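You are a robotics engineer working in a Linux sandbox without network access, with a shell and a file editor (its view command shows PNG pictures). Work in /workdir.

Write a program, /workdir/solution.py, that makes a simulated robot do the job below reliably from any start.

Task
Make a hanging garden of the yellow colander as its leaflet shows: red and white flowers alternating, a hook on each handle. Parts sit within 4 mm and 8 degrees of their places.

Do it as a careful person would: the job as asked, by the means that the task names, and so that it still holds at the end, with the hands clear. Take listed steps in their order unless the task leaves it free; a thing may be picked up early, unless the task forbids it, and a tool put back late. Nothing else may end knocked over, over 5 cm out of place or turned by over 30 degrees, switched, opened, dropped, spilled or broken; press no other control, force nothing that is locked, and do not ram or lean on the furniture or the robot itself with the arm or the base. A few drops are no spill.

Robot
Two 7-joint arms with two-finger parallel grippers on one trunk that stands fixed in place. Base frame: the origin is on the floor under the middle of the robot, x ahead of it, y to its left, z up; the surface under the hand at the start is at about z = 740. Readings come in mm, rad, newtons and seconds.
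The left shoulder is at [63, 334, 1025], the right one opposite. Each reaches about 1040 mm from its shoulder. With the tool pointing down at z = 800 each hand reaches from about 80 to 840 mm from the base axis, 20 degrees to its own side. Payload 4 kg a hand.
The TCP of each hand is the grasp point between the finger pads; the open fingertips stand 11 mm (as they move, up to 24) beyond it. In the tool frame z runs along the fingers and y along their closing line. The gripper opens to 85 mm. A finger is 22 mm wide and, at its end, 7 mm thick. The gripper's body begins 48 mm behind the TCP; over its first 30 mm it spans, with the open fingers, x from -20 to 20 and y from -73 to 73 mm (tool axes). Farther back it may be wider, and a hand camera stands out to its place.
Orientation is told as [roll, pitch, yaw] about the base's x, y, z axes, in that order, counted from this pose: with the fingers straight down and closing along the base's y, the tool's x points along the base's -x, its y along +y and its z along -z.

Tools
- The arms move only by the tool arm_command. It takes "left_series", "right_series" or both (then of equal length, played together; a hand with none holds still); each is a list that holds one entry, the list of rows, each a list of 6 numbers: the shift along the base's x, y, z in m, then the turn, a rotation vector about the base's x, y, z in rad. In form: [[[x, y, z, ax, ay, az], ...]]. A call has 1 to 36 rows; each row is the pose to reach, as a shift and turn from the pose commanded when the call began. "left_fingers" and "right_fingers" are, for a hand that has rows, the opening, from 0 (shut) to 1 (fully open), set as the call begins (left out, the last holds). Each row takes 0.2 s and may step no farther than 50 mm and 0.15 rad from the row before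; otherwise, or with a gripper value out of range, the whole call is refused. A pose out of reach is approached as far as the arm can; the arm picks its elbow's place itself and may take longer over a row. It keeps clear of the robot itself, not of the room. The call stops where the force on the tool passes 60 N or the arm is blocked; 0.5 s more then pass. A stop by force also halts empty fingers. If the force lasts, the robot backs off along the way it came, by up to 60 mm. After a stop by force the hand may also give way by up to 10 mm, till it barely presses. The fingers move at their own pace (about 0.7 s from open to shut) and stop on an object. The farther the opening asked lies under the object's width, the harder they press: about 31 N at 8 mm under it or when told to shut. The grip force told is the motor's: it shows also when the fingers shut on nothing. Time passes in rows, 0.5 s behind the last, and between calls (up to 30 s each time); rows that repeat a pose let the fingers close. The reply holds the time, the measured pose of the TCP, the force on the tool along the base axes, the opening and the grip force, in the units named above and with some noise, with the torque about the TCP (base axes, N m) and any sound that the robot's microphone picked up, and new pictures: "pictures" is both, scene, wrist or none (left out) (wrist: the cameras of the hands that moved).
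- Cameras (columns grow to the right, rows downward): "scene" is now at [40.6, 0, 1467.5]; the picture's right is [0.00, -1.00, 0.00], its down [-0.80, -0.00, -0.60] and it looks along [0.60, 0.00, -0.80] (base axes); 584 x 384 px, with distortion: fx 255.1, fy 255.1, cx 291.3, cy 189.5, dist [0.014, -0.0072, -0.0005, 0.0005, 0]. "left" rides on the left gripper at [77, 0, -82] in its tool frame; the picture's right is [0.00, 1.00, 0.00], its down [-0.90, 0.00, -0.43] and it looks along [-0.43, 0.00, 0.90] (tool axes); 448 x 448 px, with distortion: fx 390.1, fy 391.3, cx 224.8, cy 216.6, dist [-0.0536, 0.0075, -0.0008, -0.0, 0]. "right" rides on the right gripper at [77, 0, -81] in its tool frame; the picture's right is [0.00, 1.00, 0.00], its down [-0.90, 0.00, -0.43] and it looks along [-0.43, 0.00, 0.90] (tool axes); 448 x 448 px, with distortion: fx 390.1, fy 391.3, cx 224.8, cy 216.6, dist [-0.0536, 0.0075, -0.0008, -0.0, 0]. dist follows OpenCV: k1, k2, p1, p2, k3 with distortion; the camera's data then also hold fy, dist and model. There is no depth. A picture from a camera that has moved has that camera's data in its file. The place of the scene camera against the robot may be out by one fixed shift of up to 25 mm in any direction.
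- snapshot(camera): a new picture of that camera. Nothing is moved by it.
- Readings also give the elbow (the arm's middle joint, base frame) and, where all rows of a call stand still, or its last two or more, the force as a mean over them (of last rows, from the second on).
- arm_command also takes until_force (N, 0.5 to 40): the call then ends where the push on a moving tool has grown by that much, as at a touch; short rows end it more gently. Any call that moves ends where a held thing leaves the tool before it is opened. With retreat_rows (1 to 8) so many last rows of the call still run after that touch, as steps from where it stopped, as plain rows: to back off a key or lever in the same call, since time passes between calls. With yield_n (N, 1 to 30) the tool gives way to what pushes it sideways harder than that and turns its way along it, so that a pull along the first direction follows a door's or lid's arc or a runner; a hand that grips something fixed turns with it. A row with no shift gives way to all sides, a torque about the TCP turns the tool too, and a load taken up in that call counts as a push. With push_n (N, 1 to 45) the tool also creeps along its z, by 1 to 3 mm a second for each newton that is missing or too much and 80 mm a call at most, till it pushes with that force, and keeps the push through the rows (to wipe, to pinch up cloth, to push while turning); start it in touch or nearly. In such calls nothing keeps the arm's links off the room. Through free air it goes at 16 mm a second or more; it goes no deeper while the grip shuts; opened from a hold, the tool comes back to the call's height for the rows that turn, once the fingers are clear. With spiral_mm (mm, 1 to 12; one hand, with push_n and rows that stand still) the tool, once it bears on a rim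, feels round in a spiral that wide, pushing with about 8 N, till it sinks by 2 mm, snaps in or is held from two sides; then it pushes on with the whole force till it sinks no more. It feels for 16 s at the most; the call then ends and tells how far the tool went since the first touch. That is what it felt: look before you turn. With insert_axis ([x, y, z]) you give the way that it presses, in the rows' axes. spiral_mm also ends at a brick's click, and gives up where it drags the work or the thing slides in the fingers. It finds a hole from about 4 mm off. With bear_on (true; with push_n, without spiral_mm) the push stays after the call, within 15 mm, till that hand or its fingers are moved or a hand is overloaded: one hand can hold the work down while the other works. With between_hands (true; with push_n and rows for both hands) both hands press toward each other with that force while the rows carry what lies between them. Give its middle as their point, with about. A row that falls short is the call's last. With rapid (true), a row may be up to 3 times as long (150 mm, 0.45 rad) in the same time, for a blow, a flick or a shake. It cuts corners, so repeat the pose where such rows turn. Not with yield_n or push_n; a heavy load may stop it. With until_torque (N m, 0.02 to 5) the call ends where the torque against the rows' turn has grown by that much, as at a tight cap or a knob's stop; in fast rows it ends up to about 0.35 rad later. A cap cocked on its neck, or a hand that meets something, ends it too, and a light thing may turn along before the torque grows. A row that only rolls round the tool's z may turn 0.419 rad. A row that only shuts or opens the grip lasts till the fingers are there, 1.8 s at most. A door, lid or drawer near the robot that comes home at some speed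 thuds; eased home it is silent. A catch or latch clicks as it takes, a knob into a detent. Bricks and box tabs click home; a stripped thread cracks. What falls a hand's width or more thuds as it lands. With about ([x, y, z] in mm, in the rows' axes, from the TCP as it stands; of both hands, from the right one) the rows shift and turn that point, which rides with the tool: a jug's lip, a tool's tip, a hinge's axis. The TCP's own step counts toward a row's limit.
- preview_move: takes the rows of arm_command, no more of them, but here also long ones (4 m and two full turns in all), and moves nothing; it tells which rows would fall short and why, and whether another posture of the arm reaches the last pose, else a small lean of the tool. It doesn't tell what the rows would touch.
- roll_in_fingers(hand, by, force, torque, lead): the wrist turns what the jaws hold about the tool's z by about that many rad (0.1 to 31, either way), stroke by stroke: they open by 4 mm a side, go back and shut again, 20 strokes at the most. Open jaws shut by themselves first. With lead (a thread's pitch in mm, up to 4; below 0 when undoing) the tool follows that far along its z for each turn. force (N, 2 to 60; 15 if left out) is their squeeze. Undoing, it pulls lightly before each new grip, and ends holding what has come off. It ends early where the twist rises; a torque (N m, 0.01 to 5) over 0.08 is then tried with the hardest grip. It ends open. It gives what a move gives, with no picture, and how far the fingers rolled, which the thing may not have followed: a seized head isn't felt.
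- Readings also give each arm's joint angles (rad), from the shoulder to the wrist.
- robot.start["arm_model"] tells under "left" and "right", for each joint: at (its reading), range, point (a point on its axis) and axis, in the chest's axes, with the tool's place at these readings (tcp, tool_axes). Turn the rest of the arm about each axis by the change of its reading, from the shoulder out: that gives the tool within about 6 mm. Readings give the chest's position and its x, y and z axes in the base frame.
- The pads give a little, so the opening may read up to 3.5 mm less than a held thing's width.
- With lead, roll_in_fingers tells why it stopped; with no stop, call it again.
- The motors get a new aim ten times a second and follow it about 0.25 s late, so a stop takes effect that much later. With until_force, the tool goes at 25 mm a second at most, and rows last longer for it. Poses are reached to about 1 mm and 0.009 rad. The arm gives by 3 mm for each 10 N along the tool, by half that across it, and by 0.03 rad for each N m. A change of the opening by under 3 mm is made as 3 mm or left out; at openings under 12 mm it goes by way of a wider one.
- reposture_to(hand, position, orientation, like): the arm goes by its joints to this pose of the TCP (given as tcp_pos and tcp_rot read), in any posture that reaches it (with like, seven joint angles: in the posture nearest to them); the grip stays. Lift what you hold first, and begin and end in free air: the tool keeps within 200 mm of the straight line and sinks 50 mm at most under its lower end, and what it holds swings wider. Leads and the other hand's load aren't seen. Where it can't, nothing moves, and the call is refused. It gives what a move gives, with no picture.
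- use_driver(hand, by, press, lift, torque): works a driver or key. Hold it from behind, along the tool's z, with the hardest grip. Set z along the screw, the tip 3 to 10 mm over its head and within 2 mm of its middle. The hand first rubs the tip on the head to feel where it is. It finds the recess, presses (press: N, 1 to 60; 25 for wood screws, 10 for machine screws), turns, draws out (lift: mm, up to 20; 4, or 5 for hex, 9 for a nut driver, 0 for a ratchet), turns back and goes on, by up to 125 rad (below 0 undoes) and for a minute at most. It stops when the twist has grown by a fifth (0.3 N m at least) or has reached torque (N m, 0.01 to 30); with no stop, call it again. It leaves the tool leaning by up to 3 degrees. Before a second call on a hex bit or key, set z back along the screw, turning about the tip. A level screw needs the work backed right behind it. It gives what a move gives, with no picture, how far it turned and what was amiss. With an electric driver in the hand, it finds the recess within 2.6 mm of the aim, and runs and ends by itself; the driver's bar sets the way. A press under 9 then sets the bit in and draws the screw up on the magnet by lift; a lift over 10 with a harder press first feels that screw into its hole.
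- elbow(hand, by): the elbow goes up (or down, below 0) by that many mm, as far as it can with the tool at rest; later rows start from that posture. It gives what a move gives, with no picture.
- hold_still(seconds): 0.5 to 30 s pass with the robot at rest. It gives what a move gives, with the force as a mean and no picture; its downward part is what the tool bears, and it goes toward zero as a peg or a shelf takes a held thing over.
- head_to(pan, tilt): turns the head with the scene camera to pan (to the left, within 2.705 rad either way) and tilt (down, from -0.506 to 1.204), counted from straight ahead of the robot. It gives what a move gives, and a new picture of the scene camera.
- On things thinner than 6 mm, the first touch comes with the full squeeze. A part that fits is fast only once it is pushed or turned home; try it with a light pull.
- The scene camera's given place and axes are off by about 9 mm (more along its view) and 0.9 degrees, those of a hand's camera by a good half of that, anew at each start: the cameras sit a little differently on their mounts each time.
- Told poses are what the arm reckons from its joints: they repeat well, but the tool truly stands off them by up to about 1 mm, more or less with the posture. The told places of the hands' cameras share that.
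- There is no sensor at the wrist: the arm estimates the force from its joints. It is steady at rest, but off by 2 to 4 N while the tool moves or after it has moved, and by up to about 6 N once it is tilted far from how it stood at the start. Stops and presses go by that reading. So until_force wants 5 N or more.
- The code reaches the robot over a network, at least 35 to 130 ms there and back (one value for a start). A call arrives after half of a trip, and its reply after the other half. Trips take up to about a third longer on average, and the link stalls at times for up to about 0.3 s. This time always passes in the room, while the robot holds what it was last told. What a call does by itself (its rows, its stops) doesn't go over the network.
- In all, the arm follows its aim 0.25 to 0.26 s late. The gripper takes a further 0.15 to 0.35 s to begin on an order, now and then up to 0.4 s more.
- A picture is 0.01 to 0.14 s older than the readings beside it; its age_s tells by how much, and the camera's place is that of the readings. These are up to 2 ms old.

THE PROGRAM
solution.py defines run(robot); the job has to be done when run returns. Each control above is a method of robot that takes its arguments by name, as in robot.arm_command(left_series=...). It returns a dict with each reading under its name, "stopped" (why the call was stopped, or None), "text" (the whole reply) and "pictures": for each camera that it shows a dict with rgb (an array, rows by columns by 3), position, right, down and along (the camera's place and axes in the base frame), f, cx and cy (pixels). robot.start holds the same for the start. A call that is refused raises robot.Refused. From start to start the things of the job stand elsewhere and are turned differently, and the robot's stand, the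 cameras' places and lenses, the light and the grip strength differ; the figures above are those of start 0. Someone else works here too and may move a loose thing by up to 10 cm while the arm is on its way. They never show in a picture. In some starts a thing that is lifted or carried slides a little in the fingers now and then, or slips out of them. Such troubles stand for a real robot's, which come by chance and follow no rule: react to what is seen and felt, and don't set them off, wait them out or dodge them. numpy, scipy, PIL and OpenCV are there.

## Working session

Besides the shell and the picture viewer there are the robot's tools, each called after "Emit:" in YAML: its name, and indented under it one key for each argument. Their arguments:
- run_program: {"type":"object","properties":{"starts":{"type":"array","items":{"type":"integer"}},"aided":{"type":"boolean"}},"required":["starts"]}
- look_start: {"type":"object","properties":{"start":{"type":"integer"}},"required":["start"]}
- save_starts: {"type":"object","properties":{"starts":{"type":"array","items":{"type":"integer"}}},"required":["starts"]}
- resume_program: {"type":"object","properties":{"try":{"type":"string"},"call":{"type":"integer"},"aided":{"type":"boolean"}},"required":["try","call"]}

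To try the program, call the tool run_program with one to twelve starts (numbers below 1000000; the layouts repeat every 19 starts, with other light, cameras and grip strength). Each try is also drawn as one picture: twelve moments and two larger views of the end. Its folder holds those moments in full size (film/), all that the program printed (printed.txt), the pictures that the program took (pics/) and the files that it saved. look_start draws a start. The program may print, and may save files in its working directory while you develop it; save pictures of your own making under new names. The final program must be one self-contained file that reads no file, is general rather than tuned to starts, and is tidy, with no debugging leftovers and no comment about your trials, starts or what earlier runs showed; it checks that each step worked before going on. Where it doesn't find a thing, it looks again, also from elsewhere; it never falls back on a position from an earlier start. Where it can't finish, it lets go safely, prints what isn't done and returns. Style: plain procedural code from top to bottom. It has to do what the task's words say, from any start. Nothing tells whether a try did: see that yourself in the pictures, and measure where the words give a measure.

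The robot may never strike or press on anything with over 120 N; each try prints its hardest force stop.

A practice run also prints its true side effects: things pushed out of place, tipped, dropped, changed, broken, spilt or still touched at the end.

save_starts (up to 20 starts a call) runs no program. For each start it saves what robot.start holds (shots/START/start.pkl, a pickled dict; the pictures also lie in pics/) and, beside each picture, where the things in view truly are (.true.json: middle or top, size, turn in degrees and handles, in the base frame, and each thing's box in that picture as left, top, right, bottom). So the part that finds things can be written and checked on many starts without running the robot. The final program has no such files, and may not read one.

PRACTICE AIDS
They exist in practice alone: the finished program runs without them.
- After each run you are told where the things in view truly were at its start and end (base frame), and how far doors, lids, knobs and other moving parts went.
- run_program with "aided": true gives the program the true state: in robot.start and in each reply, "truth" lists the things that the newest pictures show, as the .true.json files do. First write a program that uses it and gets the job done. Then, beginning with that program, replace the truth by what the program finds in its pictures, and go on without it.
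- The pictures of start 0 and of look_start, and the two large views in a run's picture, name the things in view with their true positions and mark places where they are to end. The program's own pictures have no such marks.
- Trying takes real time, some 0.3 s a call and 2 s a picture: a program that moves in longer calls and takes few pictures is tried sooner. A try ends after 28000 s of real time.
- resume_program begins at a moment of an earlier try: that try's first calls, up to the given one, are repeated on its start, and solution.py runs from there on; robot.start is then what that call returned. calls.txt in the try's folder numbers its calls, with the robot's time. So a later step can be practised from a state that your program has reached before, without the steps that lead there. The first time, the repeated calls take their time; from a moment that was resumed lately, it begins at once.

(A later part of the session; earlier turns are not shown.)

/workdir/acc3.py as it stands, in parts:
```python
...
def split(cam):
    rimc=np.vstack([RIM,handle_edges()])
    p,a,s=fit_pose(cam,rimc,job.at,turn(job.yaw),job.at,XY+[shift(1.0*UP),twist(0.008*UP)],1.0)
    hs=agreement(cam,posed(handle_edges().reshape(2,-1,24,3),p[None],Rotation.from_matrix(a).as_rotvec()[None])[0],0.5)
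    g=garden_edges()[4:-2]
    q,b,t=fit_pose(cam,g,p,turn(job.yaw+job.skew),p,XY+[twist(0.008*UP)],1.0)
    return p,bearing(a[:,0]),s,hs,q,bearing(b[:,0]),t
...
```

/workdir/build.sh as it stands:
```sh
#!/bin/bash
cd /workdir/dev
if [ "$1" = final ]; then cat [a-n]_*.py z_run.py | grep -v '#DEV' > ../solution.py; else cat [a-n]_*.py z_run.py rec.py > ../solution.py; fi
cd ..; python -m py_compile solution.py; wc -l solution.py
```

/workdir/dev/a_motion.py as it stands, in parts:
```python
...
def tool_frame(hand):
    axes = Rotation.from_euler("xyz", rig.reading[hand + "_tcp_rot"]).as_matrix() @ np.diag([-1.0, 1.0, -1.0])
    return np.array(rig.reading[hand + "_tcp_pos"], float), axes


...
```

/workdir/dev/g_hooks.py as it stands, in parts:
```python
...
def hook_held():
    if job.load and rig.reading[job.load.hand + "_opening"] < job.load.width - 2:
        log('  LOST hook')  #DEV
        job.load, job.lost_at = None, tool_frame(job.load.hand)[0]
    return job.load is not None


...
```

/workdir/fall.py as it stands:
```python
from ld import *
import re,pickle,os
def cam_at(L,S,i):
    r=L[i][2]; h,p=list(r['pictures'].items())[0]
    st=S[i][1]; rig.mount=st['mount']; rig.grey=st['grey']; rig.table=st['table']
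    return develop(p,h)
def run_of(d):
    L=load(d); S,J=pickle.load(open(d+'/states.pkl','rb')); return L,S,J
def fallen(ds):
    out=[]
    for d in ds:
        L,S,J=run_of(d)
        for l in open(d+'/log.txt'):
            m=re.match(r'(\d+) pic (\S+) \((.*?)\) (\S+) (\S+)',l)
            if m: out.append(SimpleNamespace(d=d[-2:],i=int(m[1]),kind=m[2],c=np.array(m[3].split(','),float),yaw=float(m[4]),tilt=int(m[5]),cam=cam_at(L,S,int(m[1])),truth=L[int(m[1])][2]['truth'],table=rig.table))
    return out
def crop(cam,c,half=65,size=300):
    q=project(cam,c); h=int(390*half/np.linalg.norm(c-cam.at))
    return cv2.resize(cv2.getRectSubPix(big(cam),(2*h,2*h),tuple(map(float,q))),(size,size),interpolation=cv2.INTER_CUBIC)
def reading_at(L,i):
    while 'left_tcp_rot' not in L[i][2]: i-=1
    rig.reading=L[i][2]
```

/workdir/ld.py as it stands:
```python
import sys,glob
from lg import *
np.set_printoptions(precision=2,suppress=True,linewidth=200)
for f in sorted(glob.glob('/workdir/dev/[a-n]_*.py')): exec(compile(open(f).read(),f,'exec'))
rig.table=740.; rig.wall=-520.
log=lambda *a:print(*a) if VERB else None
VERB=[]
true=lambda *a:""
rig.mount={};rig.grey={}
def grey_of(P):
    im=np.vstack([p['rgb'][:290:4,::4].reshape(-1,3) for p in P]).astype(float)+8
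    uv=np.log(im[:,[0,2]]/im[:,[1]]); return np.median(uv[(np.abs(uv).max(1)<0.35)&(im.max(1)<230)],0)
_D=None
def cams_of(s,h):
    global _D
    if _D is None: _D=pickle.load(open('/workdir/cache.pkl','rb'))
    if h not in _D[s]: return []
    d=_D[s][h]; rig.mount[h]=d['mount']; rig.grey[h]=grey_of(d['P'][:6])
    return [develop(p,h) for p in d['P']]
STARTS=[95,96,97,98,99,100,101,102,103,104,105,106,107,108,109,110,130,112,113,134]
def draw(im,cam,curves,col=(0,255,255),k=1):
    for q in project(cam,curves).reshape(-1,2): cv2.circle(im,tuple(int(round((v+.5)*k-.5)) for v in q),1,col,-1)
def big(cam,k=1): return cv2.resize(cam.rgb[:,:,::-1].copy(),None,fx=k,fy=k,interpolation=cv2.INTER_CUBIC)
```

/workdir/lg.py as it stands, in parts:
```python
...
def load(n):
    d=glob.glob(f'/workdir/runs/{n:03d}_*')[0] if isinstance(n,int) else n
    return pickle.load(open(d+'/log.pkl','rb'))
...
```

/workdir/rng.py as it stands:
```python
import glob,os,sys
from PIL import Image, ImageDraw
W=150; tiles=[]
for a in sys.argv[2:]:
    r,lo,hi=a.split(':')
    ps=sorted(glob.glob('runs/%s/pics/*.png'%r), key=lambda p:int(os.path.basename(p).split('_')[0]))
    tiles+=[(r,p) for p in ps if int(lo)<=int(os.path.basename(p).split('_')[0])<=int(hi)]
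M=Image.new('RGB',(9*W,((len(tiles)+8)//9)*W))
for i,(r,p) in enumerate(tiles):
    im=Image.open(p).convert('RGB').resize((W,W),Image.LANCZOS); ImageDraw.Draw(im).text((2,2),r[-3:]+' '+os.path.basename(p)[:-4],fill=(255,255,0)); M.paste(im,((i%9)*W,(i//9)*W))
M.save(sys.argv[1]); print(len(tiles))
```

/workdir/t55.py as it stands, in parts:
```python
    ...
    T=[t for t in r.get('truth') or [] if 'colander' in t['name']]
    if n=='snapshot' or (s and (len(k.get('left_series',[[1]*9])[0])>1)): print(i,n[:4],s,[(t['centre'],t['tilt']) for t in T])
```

View /tmp/h.png

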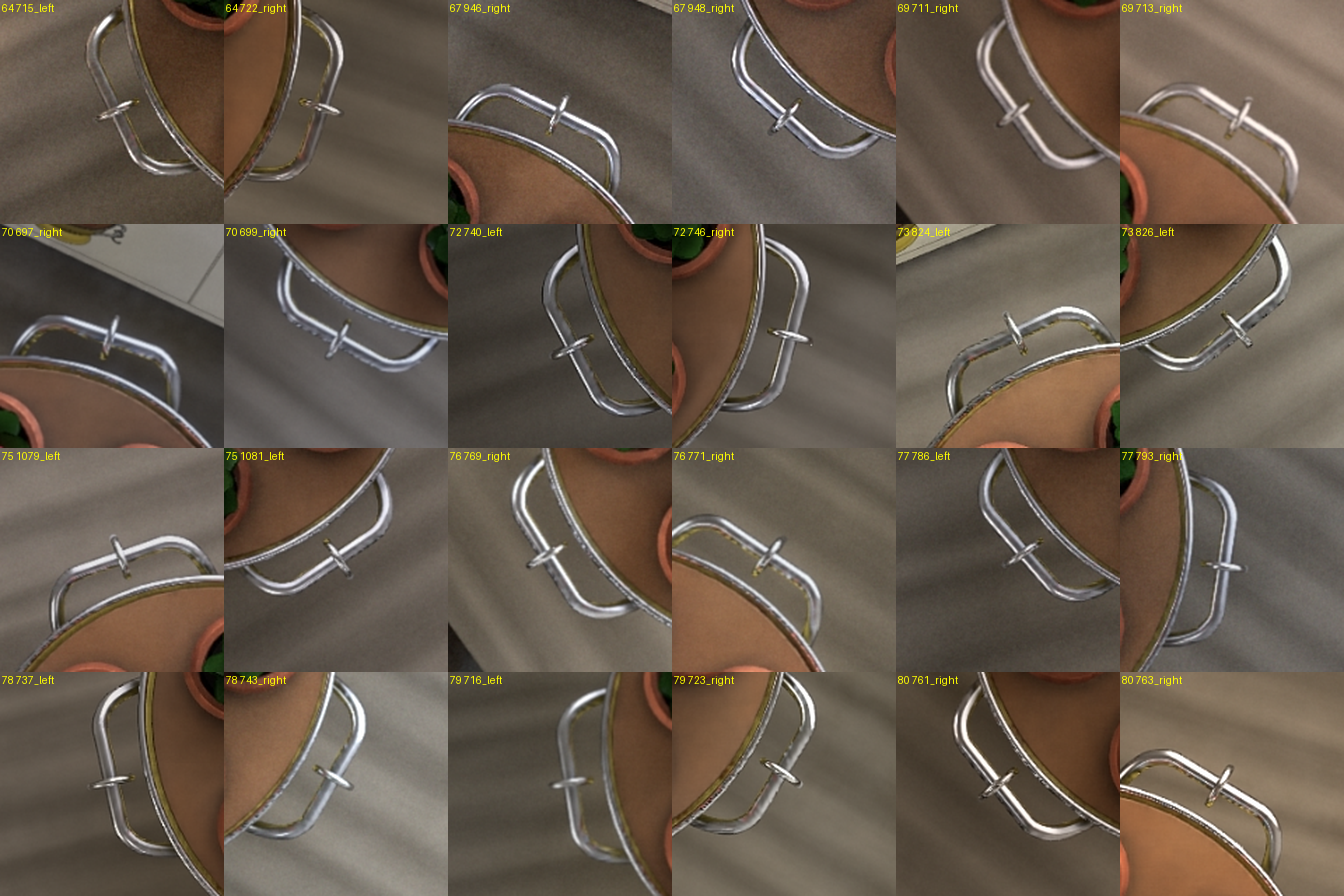

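View /tmp/a.png

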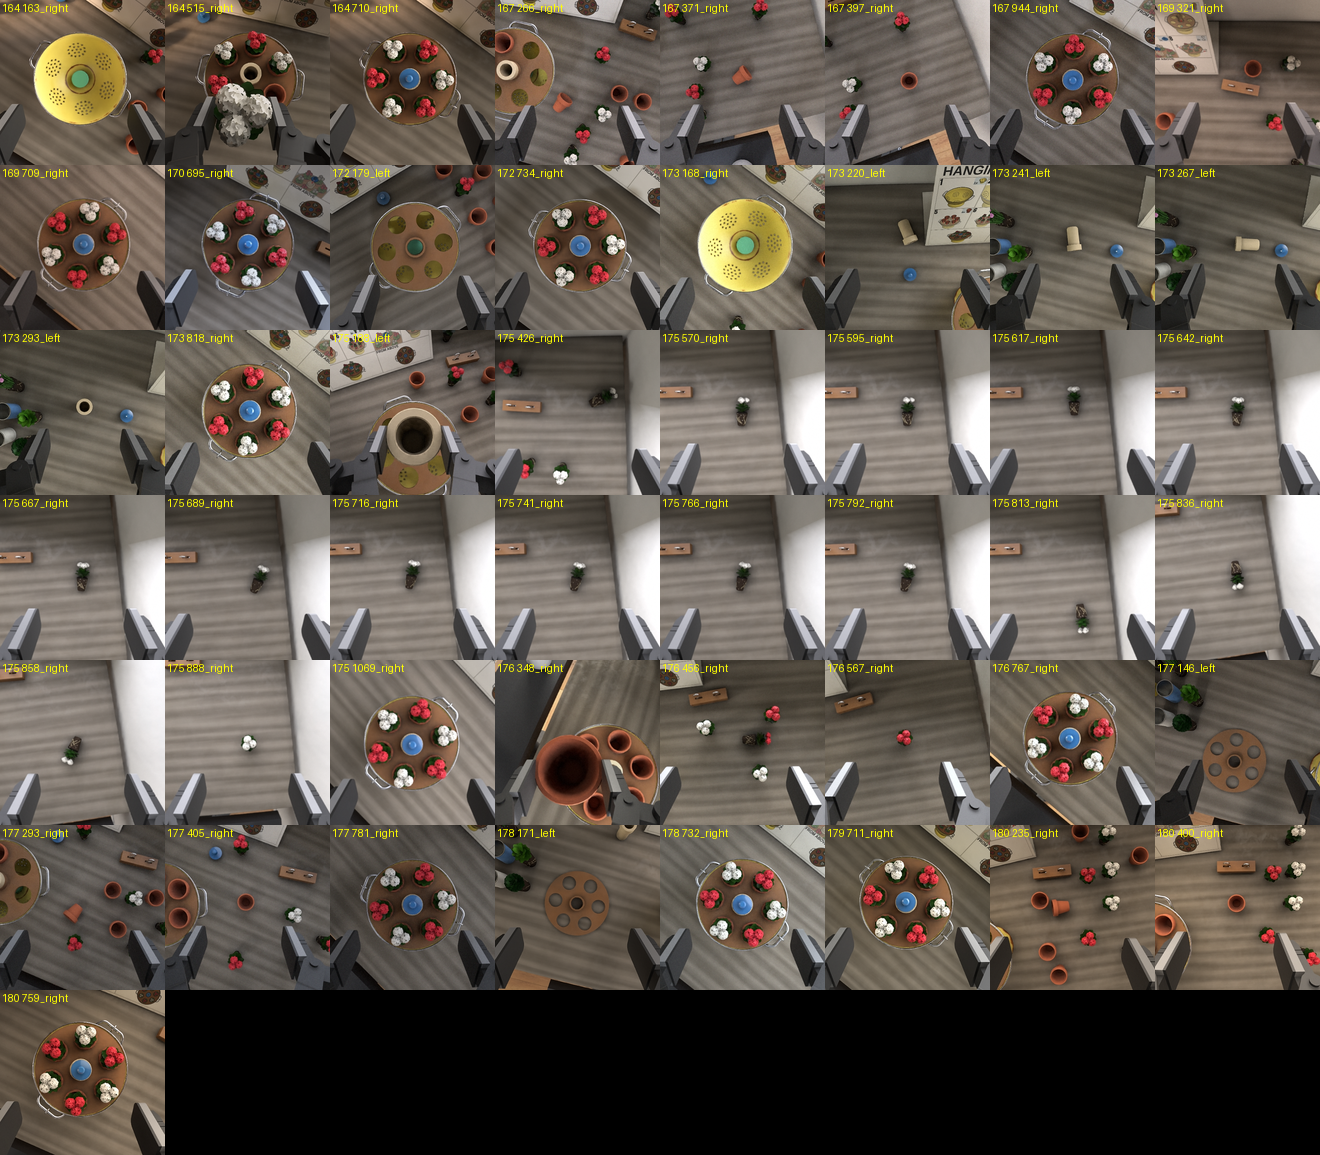

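```bash
cd /workdir; python rng.py /tmp/a.png 076_start175:545:690 076_start175:790:890; sed -n 262,440p dev/f_job.py
```

```text
45
    lowest, leeway = {"pot": (7, 16), "stopper": (-1.5, 4)}.get(load.kind, (-1.5, 11))

    def aim():
        skew = wrap(bearing(tool_axes(heading, lean) @ load.axes[:, 0]) - job.yaw, np.pi / 3)
        turned = heading - skew if load.kind == "disc" else heading
        return seat_of(load.kind, hole) - tool_axes(turned, lean) @ load.foot, turned, lean

    for _ in range(6):
        stopped = cross(hand, *aim(), shape.radius, -(tool_axes(0, lean) @ load.foot)[2])
        cam = snapshot(hand)
        if not still_held(cam):
            return False
        off = None if stopped else follow_colander(cam)
        if off is None and not stopped and not sure:
            refind_colander(OTHER[hand])
            sure = True
        elif not stopped and (off is None or off < 6):
            move_exactly(hand, aim()[0] + entry, *aim()[1:], step=20)
            cam = snapshot(hand)
            if not still_held(cam):
                return False
            if load.kind == "disc":
                measure_disc(cam)
            if (follow_colander(cam, 0.0) or 0) < 6:
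                move_exactly(hand, aim()[0] + entry, *aim()[1:], settle=0)
                move(hand, aim()[0] + lowest * UP, *aim()[1:], step=8, until_force=8)
                log('  down', tool_frame(hand)[0] - aim()[0], rig.reading["stopped"], rig.reading[hand + "_contact_force"])  #DEV
                if tool_frame(hand)[0][2] < aim()[0][2] + leeway:
                    let_go()
                    return True
                rise(hand, aim()[0][2] + 90, step=12)
                break
    look_for(load.kind, lay_down(lean))
    return False


def at_seat(kind, hole, cam):
    """The thing that a picture shows at a seat, or None, with how many times the allowed error it is off."""
    shape, flower = PARTS[kind], kind in ("red", "white")
    seat = seat_of(kind, hole)
    rough = nearest(find_things(kind, cam, seat[2]), seat, 25)
    if flower and not rough:
        return None
    freedoms = ([shift((1.5, 0, 0)), shift((0, 1.5, 0))] + [shift(2 * UP)] * (kind in ("pad", "disc", "cup", "pot"))
                + [twist(0.03 * UP)] * (shape.period > 0))
    start, yaw = (rough.at, rough.yaw) if rough else (seat, job.yaw)
    place, axes, score = fit_pose(cam, shape.outline, start, turn(yaw), seat, freedoms, 1.2)
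    skew = wrap(bearing(axes[:, 0]) - job.yaw, np.pi / 3) * (kind == "disc")
    error = max(apart(place, seat) / (7 if flower else 3), abs(place[2] - seat[2]) / 5, abs(skew) / 0.025)
    log('  seated', place - seat, np.degrees(skew), score, error, true(kind, seat))  #DEV
    if score < (0.85 if rough else 1.05) * shape.least:
        return None
    return SimpleNamespace(kind=kind, at=place, yaw=bearing(axes[:, 0]), score=score, error=error, skew=skew)


def view_seat(kind, hole, hand, spin=0.0):
    take_turn(hand)
    set_fingers(hand, 85)
    cam = view(hand, (seat_of(kind, hole) + job.at) / 2 + 60 * UP, 290, spin)
    follow_colander(cam)
    return cam


def check_seat(kind, hole, cam):
    """Look at a seat in a picture, and from above if that does not show the part well seated."""
    thing = at_seat(kind, hole, cam)
    for spin in (0.9, -0.4):
        if thing is None or thing.error > 1:
            thing = at_seat(kind, hole, view_seat(kind, hole, cam.hand, spin))
    return thing


def clear_the_way(thing, seat, hole):
    """Set aside the loose part that most hinders taking a thing. False if that does not help."""
    def gain(other):
        everything = job.loose
        forget(other)
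        plan = plan_take(thing, seat, hole)
        job.loose = everything
        return plan.take_merit if plan else -np.inf

    gains = [(gain(other), other) for other in neighbours(thing.at)]
    merit, blocker = max(gains, key=lambda pair: pair[0], default=(0, None))
    return merit > 14 and set_aside(blocker)


def spots_under_bowl(part, angle):
    """Where a slanted look from one side shows a part's colour on the table under the bowl."""
    target, points, choices = job.at + 95 * level(angle) + 22 * UP, obstacles(), []
    for hand, (facing, lean), slant in product(SHOULDER, ((angle, -0.25), (angle + np.pi, 1.15)), (0, 0.4, -0.4)):
        pose = target - tool_axes(facing + slant, lean) @ (CAMERA_AT + CAMERA_ALONG * 380), facing + slant, lean
        choices.append((merit_of(hand, pose, points, 40, 85) - 10 * abs(slant), hand, *pose[1:]))
    merit, hand, heading, lean = max(choices)
    if merit < 0:
        return []
    spots = stray_spots(view(hand, target, 380, heading - outward(hand, target), lean), part)
    log('UNDER', angle, hand, heading, lean, [spot - job.at for spot in spots if apart(spot, target) < 75])  #DEV
    return [spot for spot in spots if apart(spot, target) < 75]


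def fetch_stray(part, centre, floor):
    """Look at a place from all sides, and fetch a part that lies there. Returns where to look for it then, or None."""
    target = np.array([*centre[:2], rig.table + 150])
    cams = [mark_colours(view(nearer_hand(target), target, 340, spin, lean), part)
            for spin, lean in ((0, 1.0), (0, LOOK_DOWN), (1.6, -0.1), (0, -0.1), (-1.6, -0.1))]
    body = fit_stray(part, cams, centre, floor)
    return None if body is None else fetch(part, body, floor)


def recover(part, doubtful):
    """Bring out a lost part from a doubtful spot, or from under or in the colander, unless it is a pot that found a hole.

    Returns where to look for it then, or None if it is not there.
    """
    for spot in doubtful[:3]:
        moved_to = fetch_stray(part, spot, rig.table)
        if moved_to is not None:
            return moved_to
    cam = view_seat(part, None, nearer_hand(job.at))
    pots = find_things(part, cam, seat_of(part)[2]) if part == "pot" else []
    job.done += [(part, hole) for hole in range(6) if (part, hole) not in job.done and nearest(pots, seat_of(part, hole), 3)]
    if not missing(part):
        return job.at
    for spot in (spot for angle in AROUND[::6] for spot in spots_under_bowl(part, angle)):
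        moved_to = dislodge(spot)
        if moved_to is not None:
            return moved_to
    return fetch_stray(part, job.at, rig.table + (130.5 if ("disc", None) in job.done else 30))


def put_in(part, hole=None, cam=None):
    """Bring one part to its seat, of which there may be a picture, and check it there.

    A fallen part is stood up first, and one that sits badly is taken again.
    """
    near, corrections = job.at, 0
    for _ in range(18):
        seated = cam and check_seat(part, hole, cam)
        if seated and seated.error <= min(1 + 0.3 * corrections, 2):
            job.done.append((part, hole))
            job.skew += seated.skew
        if (part, hole) in job.done:
            return
        if not seated:
            doubtful = look_for(part, near)
            taken_to = recover(part, doubtful) if missing(part) and PARTS[part].profile else None
            if taken_to is not None:
                near, cam = taken_to, view_seat(part, hole, min(rig.out))
                continue
        seat, corrections = seat_of(part, hole), corrections + bool(seated)
        plans = [(plan_take(thing, seat, hole), thing) for thing in ([seated] if seated else loose(part))]
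        plan, thing = max((pair for pair in plans if pair[0]), default=(None, None),
                          key=lambda pair: pair[0].merit + 10 * (pair[0].hand in rig.out))
        near, cam = thing.at if plan else near, None
        if plan and not seated and plan.take_merit < 10 and clear_the_way(thing, seat, hole):
            continue
        awkward = [thing for thing in loose(part) if PARTS[thing.kind].fallen or apart(thing.at, job.at) < 190]
        if awkward and PARTS[part].profile and not seated and (plan is None or plan.take_merit < -5):
            forget(awkward[0])
            near = fetch(part, surface(awkward[0]), rig.table)
            continue
        if plan is None:
            raise RuntimeError("no %s was found within reach" % part)
        log(thing.kind, hole, thing.at[:2], plan.hand, np.degrees([plan.heading, getattr(plan, 'put_heading', 0)]).round(), plan.lean, plan.put_lean, plan.take_merit, plan.merit, rig.reading["time_s"])  #DEV
        if not pick(thing, plan):
            job.failures.append((plan.hand, thing.at, plan.heading, plan.lean))
            cam = seated and view_seat(part, hole, plan.hand)
        elif PARTS[thing.kind].fallen:
            near = lay_down(plan.put_lean)
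        elif set_in(plan.put_heading, hole):
            cam = snapshot(plan.hand)
            if part != "disc":
                follow_colander(cam)
        else:
            job.failures.append((plan.hand, seat, plan.put_heading, plan.lean))
            cam = view_seat(part, hole, plan.hand)
    raise RuntimeError("the %s could not be put in" % part)
```

View /tmp/a.png

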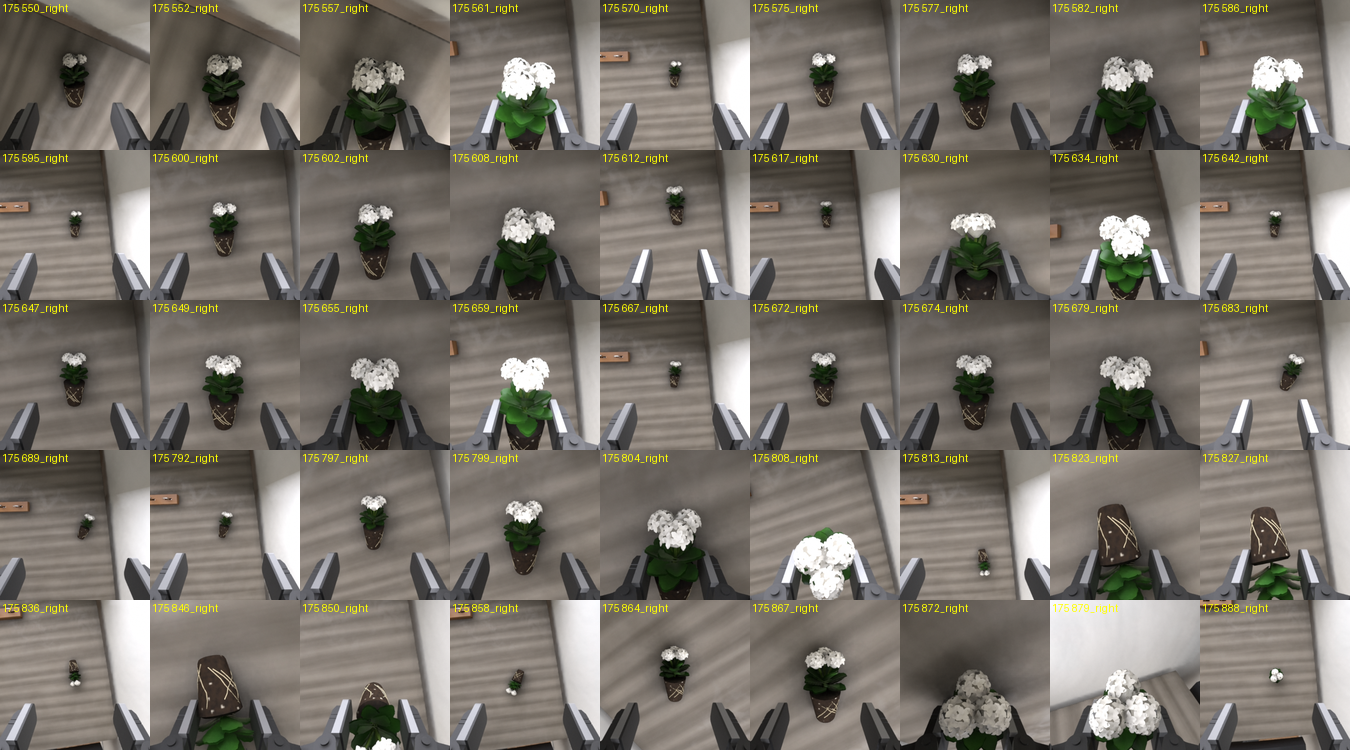

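```bash
cd /workdir; python - <<'E'
import json,glob,os,numpy as np
ps=sorted(glob.glob('runs/076_start175/pics/*_right.json'),key=lambda p:int(os.path.basename(p).split('_')[0]))
for p in ps:
    n=int(os.path.basename(p).split('_')[0])
    if 545<=n<=690 or 790<=n<=890:
        j=json.load(open(p)); r,d,a=(np.array(j[k]) for k in('right','down','along'))
        x=-0.903*d-0.43*a; z=-0.43*d+0.903*a; tcp=np.array(j['position'])-77*x+82*z
        print(n,tcp.round(),'heading %.2f lean %.2f'%(np.arctan2(r[0],-r[1]),np.arctan2(x[2],-z[2])))
E
```

```text
550 [ 773. -446.  898.] heading -1.17 lean 0.25
552 [ 771. -444.  829.] heading -1.16 lean 0.25
557 [ 770. -443.  772.] heading -1.16 lean 0.25
561 [ 660. -398. 1005.] heading -0.18 lean 0.25
570 [ 629. -394. 1153.] heading -0.11 lean 0.44
575 [ 660. -401.  899.] heading -0.21 lean 0.25
577 [ 660. -399.  829.] heading -0.22 lean 0.25
582 [ 659. -399.  773.] heading -0.22 lean 0.25
586 [ 661. -398. 1005.] heading -0.18 lean 0.25
595 [ 628. -394. 1153.] heading -0.11 lean 0.44
600 [ 662. -401.  899.] heading -0.18 lean 0.25
602 [ 661. -399.  829.] heading -0.18 lean 0.25
608 [ 660. -400.  772.] heading -0.17 lean 0.25
612 [ 661. -398. 1004.] heading -0.17 lean 0.26
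617 [ 629. -394. 1153.] heading -0.11 lean 0.44
630 [ 696. -410.  771.] heading -0.17 lean 0.60
634 [ 660. -398. 1005.] heading -0.17 lean 0.60
642 [ 629. -394. 1153.] heading -0.11 lean 0.44
647 [ 661. -402.  899.] heading -0.18 lean 0.25
649 [ 661. -402.  828.] heading -0.17 lean 0.25
655 [ 660. -401.  774.] heading -0.18 lean 0.25
659 [ 660. -398. 1004.] heading -0.17 lean 0.25
667 [ 628. -395. 1154.] heading -0.11 lean 0.44
672 [ 661. -400.  899.] heading -0.19 lean 0.25
674 [ 661. -400.  828.] heading -0.18 lean 0.25
679 [ 659. -399.  773.] heading -0.18 lean 0.25
683 [ 661. -398. 1004.] heading -0.17 lean 0.25
689 [ 629. -395. 1153.] heading -0.11 lean 0.44
792 [ 598. -394. 1153.] heading -0.12 lean 0.44
797 [ 631. -400.  898.] heading -0.35 lean 0.15
799 [ 631. -399.  828.] heading -0.35 lean 0.15
804 [ 630. -398.  773.] heading -0.35 lean 0.15
808 [ 630. -398. 1005.] heading -0.35 lean 0.15
813 [ 598. -394. 1153.] heading -0.12 lean 0.44
823 [ 485. -417.  772.] heading -0.35 lean 0.40
827 [ 480. -398. 1005.] heading -0.17 lean 0.40
836 [ 448. -393. 1153.] heading -0.16 lean 0.44
846 [ 482. -400.  771.] heading -0.17 lean 0.40
850 [ 480. -398. 1005.] heading -0.18 lean 0.40
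858 [ 448. -393. 1153.] heading -0.16 lean 0.43
864 [ 456. -360.  892.] heading 2.54 lean 0.15
867 [ 459. -362.  828.] heading 2.54 lean 0.14
872 [ 456. -359.  766.] heading 2.54 lean -0.35
879 [ 451. -369. 1005.] heading -1.92 lean 1.03
888 [ 418. -365. 1153.] heading -0.10 lean 0.44
```

```bash
cd /workdir; ./build.sh
```

```text
2058 solution.py
```

Emit:
run_program:
  starts: [175]

```text
start 175: the program ran to its end; ended at 1359 s after 775 calls; force stops 0; side effects: none; picture: runs/077_start175/film.png
truly, at the start (base frame, mm): yellow colander middle [503.0, 137.0, 805.0], turned -179.0 degrees; blue cup stopper middle [867.0, 507.0, 756.0], turned 99.0 degrees; cork pot disc middle [482.0, 464.0, 751.0], turned 138.0 degrees; clay watering cup middle [895.0, 424.0, 780.0], turned 180.0 degrees; round drain pad middle [737.0, 363.0, 750.0], turned -17.0 degrees; white flower plug middle [725.0, -354.0, 788.0], turned -50.0 degrees; red flower plug middle [557.0, -187.0, 788.0], turned -177.0 degrees; little clay pot middle [433.0, -306.0, 767.0], turned -142.0 degrees; white flower plug middle [537.0, -299.0, 788.0], turned -84.0 degrees; little clay pot middle [526.0, -416.0, 767.0], turned -167.0 degrees; red flower plug middle [676.0, -83.0, 788.0], turned -119.0 degrees; little clay pot middle [644.0, -219.0, 767.0], turned -94.0 degrees; large steel hook middle [758.0, -135.0, 770.0], turned -95.0 degrees; little clay pot middle [716.0, 44.0, 767.0], turned 17.0 degrees; red flower plug middle [872.0, -149.0, 788.0], turned 175.0 degrees; little clay pot middle [620.0, -320.0, 767.0], turned 151.0 degrees
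truly, at the end (base frame, mm): yellow colander middle [503.0, 137.0, 805.0], turned -179.0 degrees; blue cup stopper middle [502.0, 138.0, 911.0], turned 23.0 degrees; cork pot disc middle [501.0, 138.0, 875.0], turned 55.0 degrees; clay watering cup middle [502.0, 139.0, 864.0], turned -176.0 degrees; white flower plug middle [509.0, 215.0, 882.0], turned -24.0 degrees; red flower plug middle [437.0, 182.0, 882.0], turned 148.0 degrees; little clay pot middle [493.0, 62.0, 857.0], turned -70.0 degrees; white flower plug middle [565.0, 94.0, 882.0], turned 11.0 degrees; little clay pot middle [432.0, 104.0, 857.0], turned -132.0 degrees; red flower plug middle [571.0, 171.0, 882.0], turned -114.0 degrees; little clay pot middle [564.0, 94.0, 857.0], turned -152.0 degrees; little clay pot middle [571.0, 171.0, 857.0], turned 41.0 degrees; red flower plug middle [492.0, 62.0, 882.0], turned -124.0 degrees; little clay pot middle [438.0, 182.0, 857.0], turned 124.0 degrees; little clay pot middle [508.0, 215.0, 857.0], turned -144.0 degrees; white flower plug middle [432.0, 104.0, 882.0], turned 101.0 degrees
Stopped: no hook was found within reach
Not in place: 1 hook
```

```bash
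cd /workdir; cp final_075.py solution.py; grep -n "lying\|LOST\|FETCH\|lay down\|stock" runs/077_start175/log.txt | cut -c1-220 | head -50
```

```text
2:83 stock -551 ((white, [726.0 -356.0]), (block, [755.0 -168.0]), (red, [874.0 -151.0]), (white, [335.0 -64.0]), (pot, [646.0 -219.0]), (red, [558.0 -189.0]), (pot, [528.0 -418.0]), (pot, [434.0 -307.0]), (pot, [623.0 -
11:102   LOST pad 40.80
```

```bash
cd /workdir; awk '$1>=130 && $1<=260' runs/077_start175/log.txt | cut -c1-170; echo ...;  grep -n "garden" runs/077_start175/log.txt | awk '{print $1,$(NF-1)}' | cut -d: -f2 | tr '\n' ';'; echo; awk '$1>=560' runs/077_start175/log.txt | cut -c1-170
```

```text
131   close [0.0 0.3 0.0] 0.82 
136   grip 43.20 3.80 [-0.2 -0.3 0.6]
142   held 17238 17560 
142   drain ([0.2 0.3 -0.3], 0.02)
145   held 17326 17560 
145   drain ([-0.2 0.2 -0.1], -0.02)
147   down [0.0 0.0 -0.7] None (-1.90, -0.60, 2.70)
151   drain ([-0.3 0.1 -0.3], -0.00)
151   seated [0.7 -1.0 -1.7] -0.00 0.83 0.41 
151 disc None [481.6 463.5] left [20.0 304.0] 0.30 0.30 25.92 50.39 271.70
158   seen ([0.2 -0.3 0.0], 0.80)
160   close [-0.2 0.4 0.0] 0.63 
164   grip 52.00 21.60 [0.1 0.1 -0.1]
169   held 94 False 
169   drain ([0.3 -0.1 -0.6], 0.03)
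172   held 134 False 
172   disc in hand [0.6 -0.9 0.5] -0.15 0.46
172   drain ([-0.3 0.4 -0.6], 0.31)
174   down [0.1 0.5 -0.2] None (0.80, 0.00, 2.30)
178   seated [0.1 -0.8 -0.4] -0.24 0.61 0.28 
178 cup None [895.5 422.9] left [330.0 340.0] 0.72 0.72 24.73 46.82 311.10
185   seen ([-0.7 0.0 0.0], 0.79)
187   close [0.1 0.0 0.0] 0.79 
191   grip 48.80 21.40 [-0.0 -0.1 -0.9]
196   held 0 False 
196   garden [-0.1 -0.6] 0.09 0.25
198   held 0 False 
198   garden [-0.2 -0.2] 0.00 0.37
200   down [-0.0 0.3 -0.5] None (-0.60, 0.30, 2.80)
204   garden [-0.3 0.0] 0.09 0.37
204   seated [-0.5 0.1 1.9] -0.00 0.86 0.39 
204 pot 0 [715.5 42.3] left [0.0 30.0] 0.30 0.30 25.17 49.13 356.10
209   seen ([0.5 0.3 0.0], 0.62)
211   close [0.2 0.5 0.0] 0.56 
215   grip 56.00 18.70 [0.2 0.0 -0.3]
219   held 0 False 
219   garden [-0.4 -0.3] 0.00 0.32
221   held 0 False 
221   garden [-0.4 -0.5] -0.17 0.22
223   down [-0.3 -0.0 6.6] None (-1.60, -0.50, 0.30)
227   garden [-0.3 -0.5] -0.16 0.38
227   seated [-0.3 -1.1 0.0] -0.00 0.60 0.39 
227 pot 1 [535.2 -77.9] left [320.0 280.0] 0.15 0.15 25.97 43.72 390.30
232   seen ([0.1 0.6 0.0], 0.53)
234   close [-0.4 0.2 0.0] 0.48 
238   grip 56.00 19.60 [-0.5 -0.5 0.1]
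242   held 0 False 
242   garden [0.3 -1.0] -0.02 0.39
245   held 0 False 
245   garden [-0.2 -0.2] -0.16 0.29
248   down [0.3 -0.4 6.9] None (-2.40, 0.10, -1.50)
252   garden [-0.3 -0.5] -0.10 0.36
252   seated [0.7 -0.5 -0.2] -0.00 0.57 0.28 
252 pot 5 [645.9 -219.5] right [10.0 320.0] 0.15 0.15 25.98 44.10 429.50
...
196 0.09;198 0.00;204 0.09;219 0.00;221 -0.17;227 -0.16;242 -0.02;245 -0.16;252 -0.10;272 0.16;274 0.10;282 0.09;299 0.00;303 0.00;311 0.10;328 0.00;330 0.00;338 -0.09;355 -0.09;357 -0.16;363 0.19;380 -0.17;382 -0.13;388 -0.31;408 -0.63;412 0.22;418 1.67;437 0.35;439 -0.69;445 -0.35;463 0.63;465 0.43;471 0.44;490 0.74;492 0.26;498 -0.28;515 0.32;519 0.56;525 -0.99;545 0.87;548 -1.67;554 -1.76;677 -4.84;679 -1.49; 278; in;
563   block right 1.30 [0.8 3.1 0.0] 0.61
563   slot [-1.1 -2.4 29.9] -0.05 (0.38, 0.26, 0.38, 0.26) 
563   slot [-0.3 -0.1 30.0] -0.03 (0.51, 0.35, 0.51, 0.35) 
563 hook 0 right -0.00 [-15.5 0.0 21.0] 891.80
571   close [-2.0 -1.6 0.0] 0.62
577   lift [0.0 -0.3 0.1] None
579   hook grip 4.00
580   showing [488.6 -83.8 1104.0] (0.00, 0.30) ([480.0 -12.4 1069.0], -1.57, 1.45)
594   shown [2.3 -0.0 1.7] [-0.0 3.4 0.0] (0.67, 0.42) 
595   hanging right 0 17.51 0.36
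602   handle [-0.1 0.0 0.0] 0.47 
606   handle [-1.1 -1.1 0.0] 0.25 
608   in None (1.10, 1.50, -1.50)
609   in None (1.20, 0.50, -0.60)
610   in None (0.40, 0.10, 0.60)
616   handle [-0.6 -0.7 0.0] 0.45 
616   hung [0.0 0.0 0.0] 0.57 
621   block right 1.30 [-0.6 -1.5 0.0] 0.61
621   slot [1.2 -2.4 29.9] 0.02 (0.40, 0.27, 0.40, 0.27) 
621   slot [-21.0 -3.5 19.8] -0.84 (0.06, 0.11, -0.01, -0.01) 
621 hook 1 right 0.10 [15.5 0.0 21.0] 1002.30
629   close [-0.5 0.0 0.0] 0.59
634   lift [-0.9 -0.6 -0.2] None
636   hook grip 4.00
637   showing [459.0 -84.5 1094.8] (0.00, 0.30) ([480.0 -13.1 1069.0], -1.57, 1.45)
651   shown [-2.1 0.0 2.0] [0.0 -3.3 -0.0] (0.65, 0.44) 
652   hanging right 0 24.04 0.00
659   handle [0.7 3.1 0.0] 0.49 
663   handle [0.8 -0.5 0.0] 0.58 
666   in None (-0.20, 0.10, 0.60)
667   in None (0.60, 1.10, -0.20)
668   in None (1.20, -0.80, 1.10)
674   handle [-0.1 -0.2 0.0] 0.62 
674   hung [0.0 -0.2 0.0] 0.58 
677   garden [0.3 -1.3] -4.84 0.34
679   garden [-0.8 -0.5] -1.49 0.38
679   seated [-1.7 0.0 0.0] 0.00 0.67 0.24 
679   seated [-0.5 0.7 0.0] 0.00 0.79 0.12 
679   seated [-2.5 0.3 0.0] -0.00 0.73 0.36 
679   seated [-1.4 1.0 0.0] -0.00 0.75 0.25 
679   seated [-5.1 1.9 0.0] 0.00 0.68 0.78 
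679   seated [-1.2 0.5 0.0] 0.00 0.76 0.19 
679   seated [-1.4 -0.0 0.0] 0.00 0.51 0.45 
684   handle [-2.1 0.3 0.0] 0.34 
684   hung [-0.0 1.4 0.0] 0.02 
686   handle [-3.6 3.1 0.0] 0.31 
686   hung [-0.0 2.3 0.0] 0.03 
688   handle [-3.3 6.1 0.0] 0.37 
688   hung [-0.0 -4.4 0.0] 0.56 
690   handle [2.9 -5.9 0.0] 0.27 
690   hung [0.0 4.4 0.0] 0.02 
692   handle [2.6 -6.2 0.0] 0.26 
692   hung [-0.0 4.4 0.0] 0.01 
694   handle [3.0 -6.3 0.0] 0.26 
694   hung [0.0 4.0 0.0] 0.02 
701   block right 1.30 [0.9 -0.1 0.0] 0.61
701   slot [-21.4 -3.6 19.3] -0.86 (0.08, 0.10, -0.01, -0.01) 
701   slot [-22.0 -2.8 18.8] -0.89 (0.07, 0.10, -0.01, -0.01) 
705   block right 0.90 [-0.9 0.2 0.0] 0.67
705   slot [-10.4 2.2 27.6] -0.40 (0.08, 0.07, 0.06, 0.06) 
705   slot [-9.5 -2.6 27.9] -0.37 (0.06, 0.09, 0.06, 0.06) 
709   flat hook [502.9 144.2 739.3] 0.09 
714   flat hook [500.6 140.2 739.3] 0.10 
716   flat hook [753.6 -137.6 741.3] 0.18 
721   flat hook [500.7 141.8 739.3] 0.17 
723   flat hook [494.9 -58.6 741.3] 0.20 
725   flat hook [756.1 -122.4 741.3] 0.22 
730   flat hook [502.3 146.7 739.3] 0.10 
735   flat hook [744.4 -129.7 741.3] 0.25 
739   flat hook [636.7 220.9 741.3] 0.07 
742   flat hook [355.1 -530.6 741.3] 0.16 
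746   flat hook [760.5 -117.8 741.3] 0.19 
751   flat hook [761.6 -128.2 741.3] 0.21 
754   flat hook [664.0 -529.7 741.3] 0.16 
756   flat hook [763.3 -128.1 741.3] 0.28 
758   closer [757.5 -138.0 741.3] 0.19 
764   flat hook [790.4 283.8 741.3] 0.09 
769   flat hook [752.5 -203.8 741.3] 0.20 
771   flat hook [666.2 -526.6 741.3] 0.18 
773   flat hook [645.9 -527.2 741.3] 0.22 
773 Traceback (most recent call last):
  File "solution.py", line 2005, in run
    build_garden()
    ~~~~~~~~~~~~^^
  File "solution.py", line 1993, in build_garden
    inspect()
    ~~~~~~~^^
  File "solution.py", line 1977, in inspect
    hang_hook(side)
    ~~~~~~~~~^^^^^^
  File "solution.py", line 1943, in hang_hook
    plan = plan_hook(find_hooks(), side)
  File "solution.py", line 1628, in plan_hook
    raise RuntimeError("no hook was found within reach")
RuntimeError: no hook was found within reach
```

```bash
cd /workdir; python - <<'E'
from fall import *
L,S,J=run_of('runs/077_start175')
tiles=[]
for i in (498,525,545,548,554,602,606,616,659,663,674,677):
    cam=cam_at(L,S,i); im=big(cam); cv2.putText(im,str(i),(4,18),0,0.6,(0,255,255),2); tiles.append(cv2.resize(im,(336,336),interpolation=cv2.INTER_AREA))
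cv2.imwrite('/tmp/a.png',np.vstack([np.hstack(tiles[k:k+4]) for k in (0,4,8)]))
for i in list(range(549,560))+list(range(595,622))+list(range(652,678)):
    n,k,r=L[i]
    h='left' if 'left_series' in k or k.get('hand')=='left' else 'right'
    if h+'_tcp_pos' in r: print(i,n[:4],h,np.round(r[h+'_tcp_pos']),np.round(r[h+'_tcp_rot'],2),r[h+'_opening'],r[h+'_contact_force'],(r['stopped'] or '')[:30])
E
```

```text
549 arm_ left [500. 143. 955.] [0.   0.45 2.1 ] 16.0 [-2.4, -1.2, 0.1] 
550 arm_ left [500. 143. 935.] [-0.    0.45  2.09] 16.0 [-0.7, -1.3, 4.0] 
551 arm_ left [500. 143. 934.] [-0.    0.45  2.09] 28.0 [-0.5, -0.3, 1.6] 
552 arm_ left [500. 143. 934.] [-0.    0.45  2.09] 28.0 [-0.5, -0.2, 1.6] 
553 arm_ left [ 499.  143. 1015.] [-0.    0.45  2.09] 28.0 [-1.8, -0.3, -1.1] 
555 arm_ left [ 499.  143. 1014.] [0.   0.45 2.09] 84.8 [-1.0, -1.3, -0.2] 
556 arm_ left [ 499.  143. 1014.] [0.   0.45 2.09] 84.8 [-1.0, -1.2, -0.2] 
557 arm_ left [ 499.  143. 1040.] [-0.01  0.44  2.09] 84.8 [0.6, -1.7, -1.7] 
558 repo left [ 399.  361. 1070.] [0.   0.23 2.62] 84.8 [-1.7, -1.0, 0.0] 
559 repo left [ 300.  580. 1100.] [ 0.    0.   -3.14] 84.8 [-1.1, 0.8, 1.0] 
595 arm_ left [ 480.   77. 1079.] [0.   1.45 1.57] 84.8 [1.1, -1.1, -0.1] 
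596 repo left [ 480.   77. 1079.] [-0.01  0.92  1.57] 84.8 [-0.8, 0.6, -0.3] 
597 repo left [ 480.   77. 1078.] [0.   0.4  1.57] 84.8 [-2.5, 0.0, -0.4] 
598 repo left [ 391.  328. 1090.] [0.   0.2  2.36] 84.8 [-1.8, -0.6, -1.0] 
599 repo left [ 300.  580. 1100.] [-0.    0.   -3.14] 84.8 [-1.4, -1.3, -3.5] 
600 repo right [ 620.  133. 1034.] [ 0.    0.3  -3.12] 4.0 [0.5, 0.0, -1.5] 
601 arm_ right [ 626.  140. 1005.] [-0.    0.3  -3.11] 4.0 [0.7, 1.0, 1.2] 
603 arm_ right [ 627.  139. 1014.] [ 0.    0.3  -3.12] 4.0 [0.8, 0.7, -0.4] 
604 arm_ right [651. 140. 953.] [-0.    0.31 -3.11] 4.0 [1.1, 0.5, 0.8] 
605 arm_ right [656. 141. 939.] [-0.    0.3  -3.11] 4.0 [0.4, -1.1, -0.1] 
607 arm_ right [662. 141. 923.] [ 0.    0.3  -3.11] 4.0 [-0.1, -0.4, -1.8] 
608 arm_ right [658. 140. 910.] [-0.01  0.3  -3.12] 4.0 [1.1, 1.5, -1.5] 
609 arm_ right [652. 140. 897.] [ 0.    0.31 -3.11] 4.0 [1.2, 0.5, -0.6] 
610 arm_ right [652. 140. 888.] [-0.    0.3  -3.12] 4.0 [0.4, 0.1, 0.6] 
611 arm_ right [652. 140. 888.] [-0.    0.3  -3.12] 18.0 [0.4, 0.0, 0.5] 
612 arm_ right [652. 140. 888.] [-0.    0.3  -3.12] 18.0 [0.5, 0.2, 0.5] 
613 arm_ right [636. 140. 932.] [ 0.    0.3  -3.12] 18.0 [0.7, 0.2, -0.4] 
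614 arm_ right [636. 140. 932.] [ 0.    0.3  -3.11] 84.8 [0.8, 0.3, -0.5] 
615 arm_ right [636. 140. 932.] [ 0.    0.3  -3.11] 84.8 [0.7, 0.3, -0.5] 
617 arm_ right [ 632.  136. 1010.] [ 0.    0.3  -3.11] 84.8 [1.8, -0.2, 0.2] 
618 repo right [ 636.  -10. 1010.] [-0.    0.8   3.11] 84.8 [-1.3, 0.2, -2.1] 
619 repo right [ 641. -156. 1009.] [0.   1.3  3.06] 84.8 [-3.4, 1.0, -3.3] 
620 arm_ right [ 641. -156.  829.] [-0.    1.3   3.06] 84.8 [-0.2, 1.1, -3.4] 
652 arm_ left [ 480.   77. 1080.] [-0.03  1.45  1.54] 84.8 [0.2, -1.4, 1.1] 
653 repo left [ 480.   77. 1080.] [-0.    0.92  1.57] 84.8 [-2.3, -0.5, 0.1] 
654 repo left [ 480.   76. 1080.] [0.   0.4  1.56] 84.8 [-1.6, -0.8, -1.9] 
655 repo left [ 390.  329. 1090.] [-0.    0.2   2.35] 84.8 [-1.9, 0.1, -0.8] 
656 repo left [ 300.  581. 1100.] [0.   0.   3.14] 84.8 [-1.9, -1.8, -1.6] 
657 repo right [ 390.  133. 1034.] [-0.    0.04 -3.11] 4.0 [0.4, 0.7, 0.5] 
658 arm_ right [ 390.  131. 1009.] [ 0.    0.04 -3.11] 4.0 [1.5, 0.4, 0.9] 
660 arm_ right [ 331.  135. 1008.] [ 0.    0.04 -3.11] 4.0 [1.7, 2.4, -0.5] 
661 arm_ right [331. 133. 943.] [-0.    0.04 -3.11] 4.0 [0.8, 0.1, 0.8] 
662 arm_ right [331. 134. 929.] [ 0.    0.04 -3.11] 4.0 [0.9, -0.2, 1.1] 
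664 arm_ right [332. 134. 911.] [-0.    0.04 -3.11] 4.0 [0.4, 0.8, 0.5] 
665 arm_ right [331. 134. 912.] [ 0.    0.05 -3.12] 4.0 [2.2, 0.2, 0.7] 
666 arm_ right [340. 133. 900.] [ 0.    0.04 -3.11] 4.0 [-0.2, 0.1, 0.6] 
667 arm_ right [349. 134. 892.] [-0.    0.04 -3.11] 4.0 [0.6, 1.1, -0.2] 
668 arm_ right [351. 134. 882.] [ 0.    0.04 -3.11] 4.0 [1.2, -0.8, 1.1] 
669 arm_ right [351. 134. 882.] [ 0.    0.04 -3.11] 18.0 [1.1, -0.6, 1.1] 
670 arm_ right [351. 134. 882.] [ 0.    0.04 -3.11] 18.0 [1.2, -0.5, 1.0] 
671 arm_ right [352. 134. 928.] [-0.    0.04 -3.11] 18.0 [1.7, 0.0, 0.0] 
672 arm_ right [353. 134. 928.] [-0.    0.04 -3.12] 85.2 [0.6, 1.2, 0.8] 
673 arm_ right [353. 134. 928.] [-0.    0.04 -3.12] 85.2 [0.6, 1.1, 0.8] 
675 arm_ right [ 352.  133. 1010.] [-0.    0.05 -3.12] 85.2 [-0.9, 1.0, -0.2] 
676 repo right [ 482.  114. 1132.] [ 0.    0.44 -2.33] 85.2 [1.7, -0.4, -1.4] 
```

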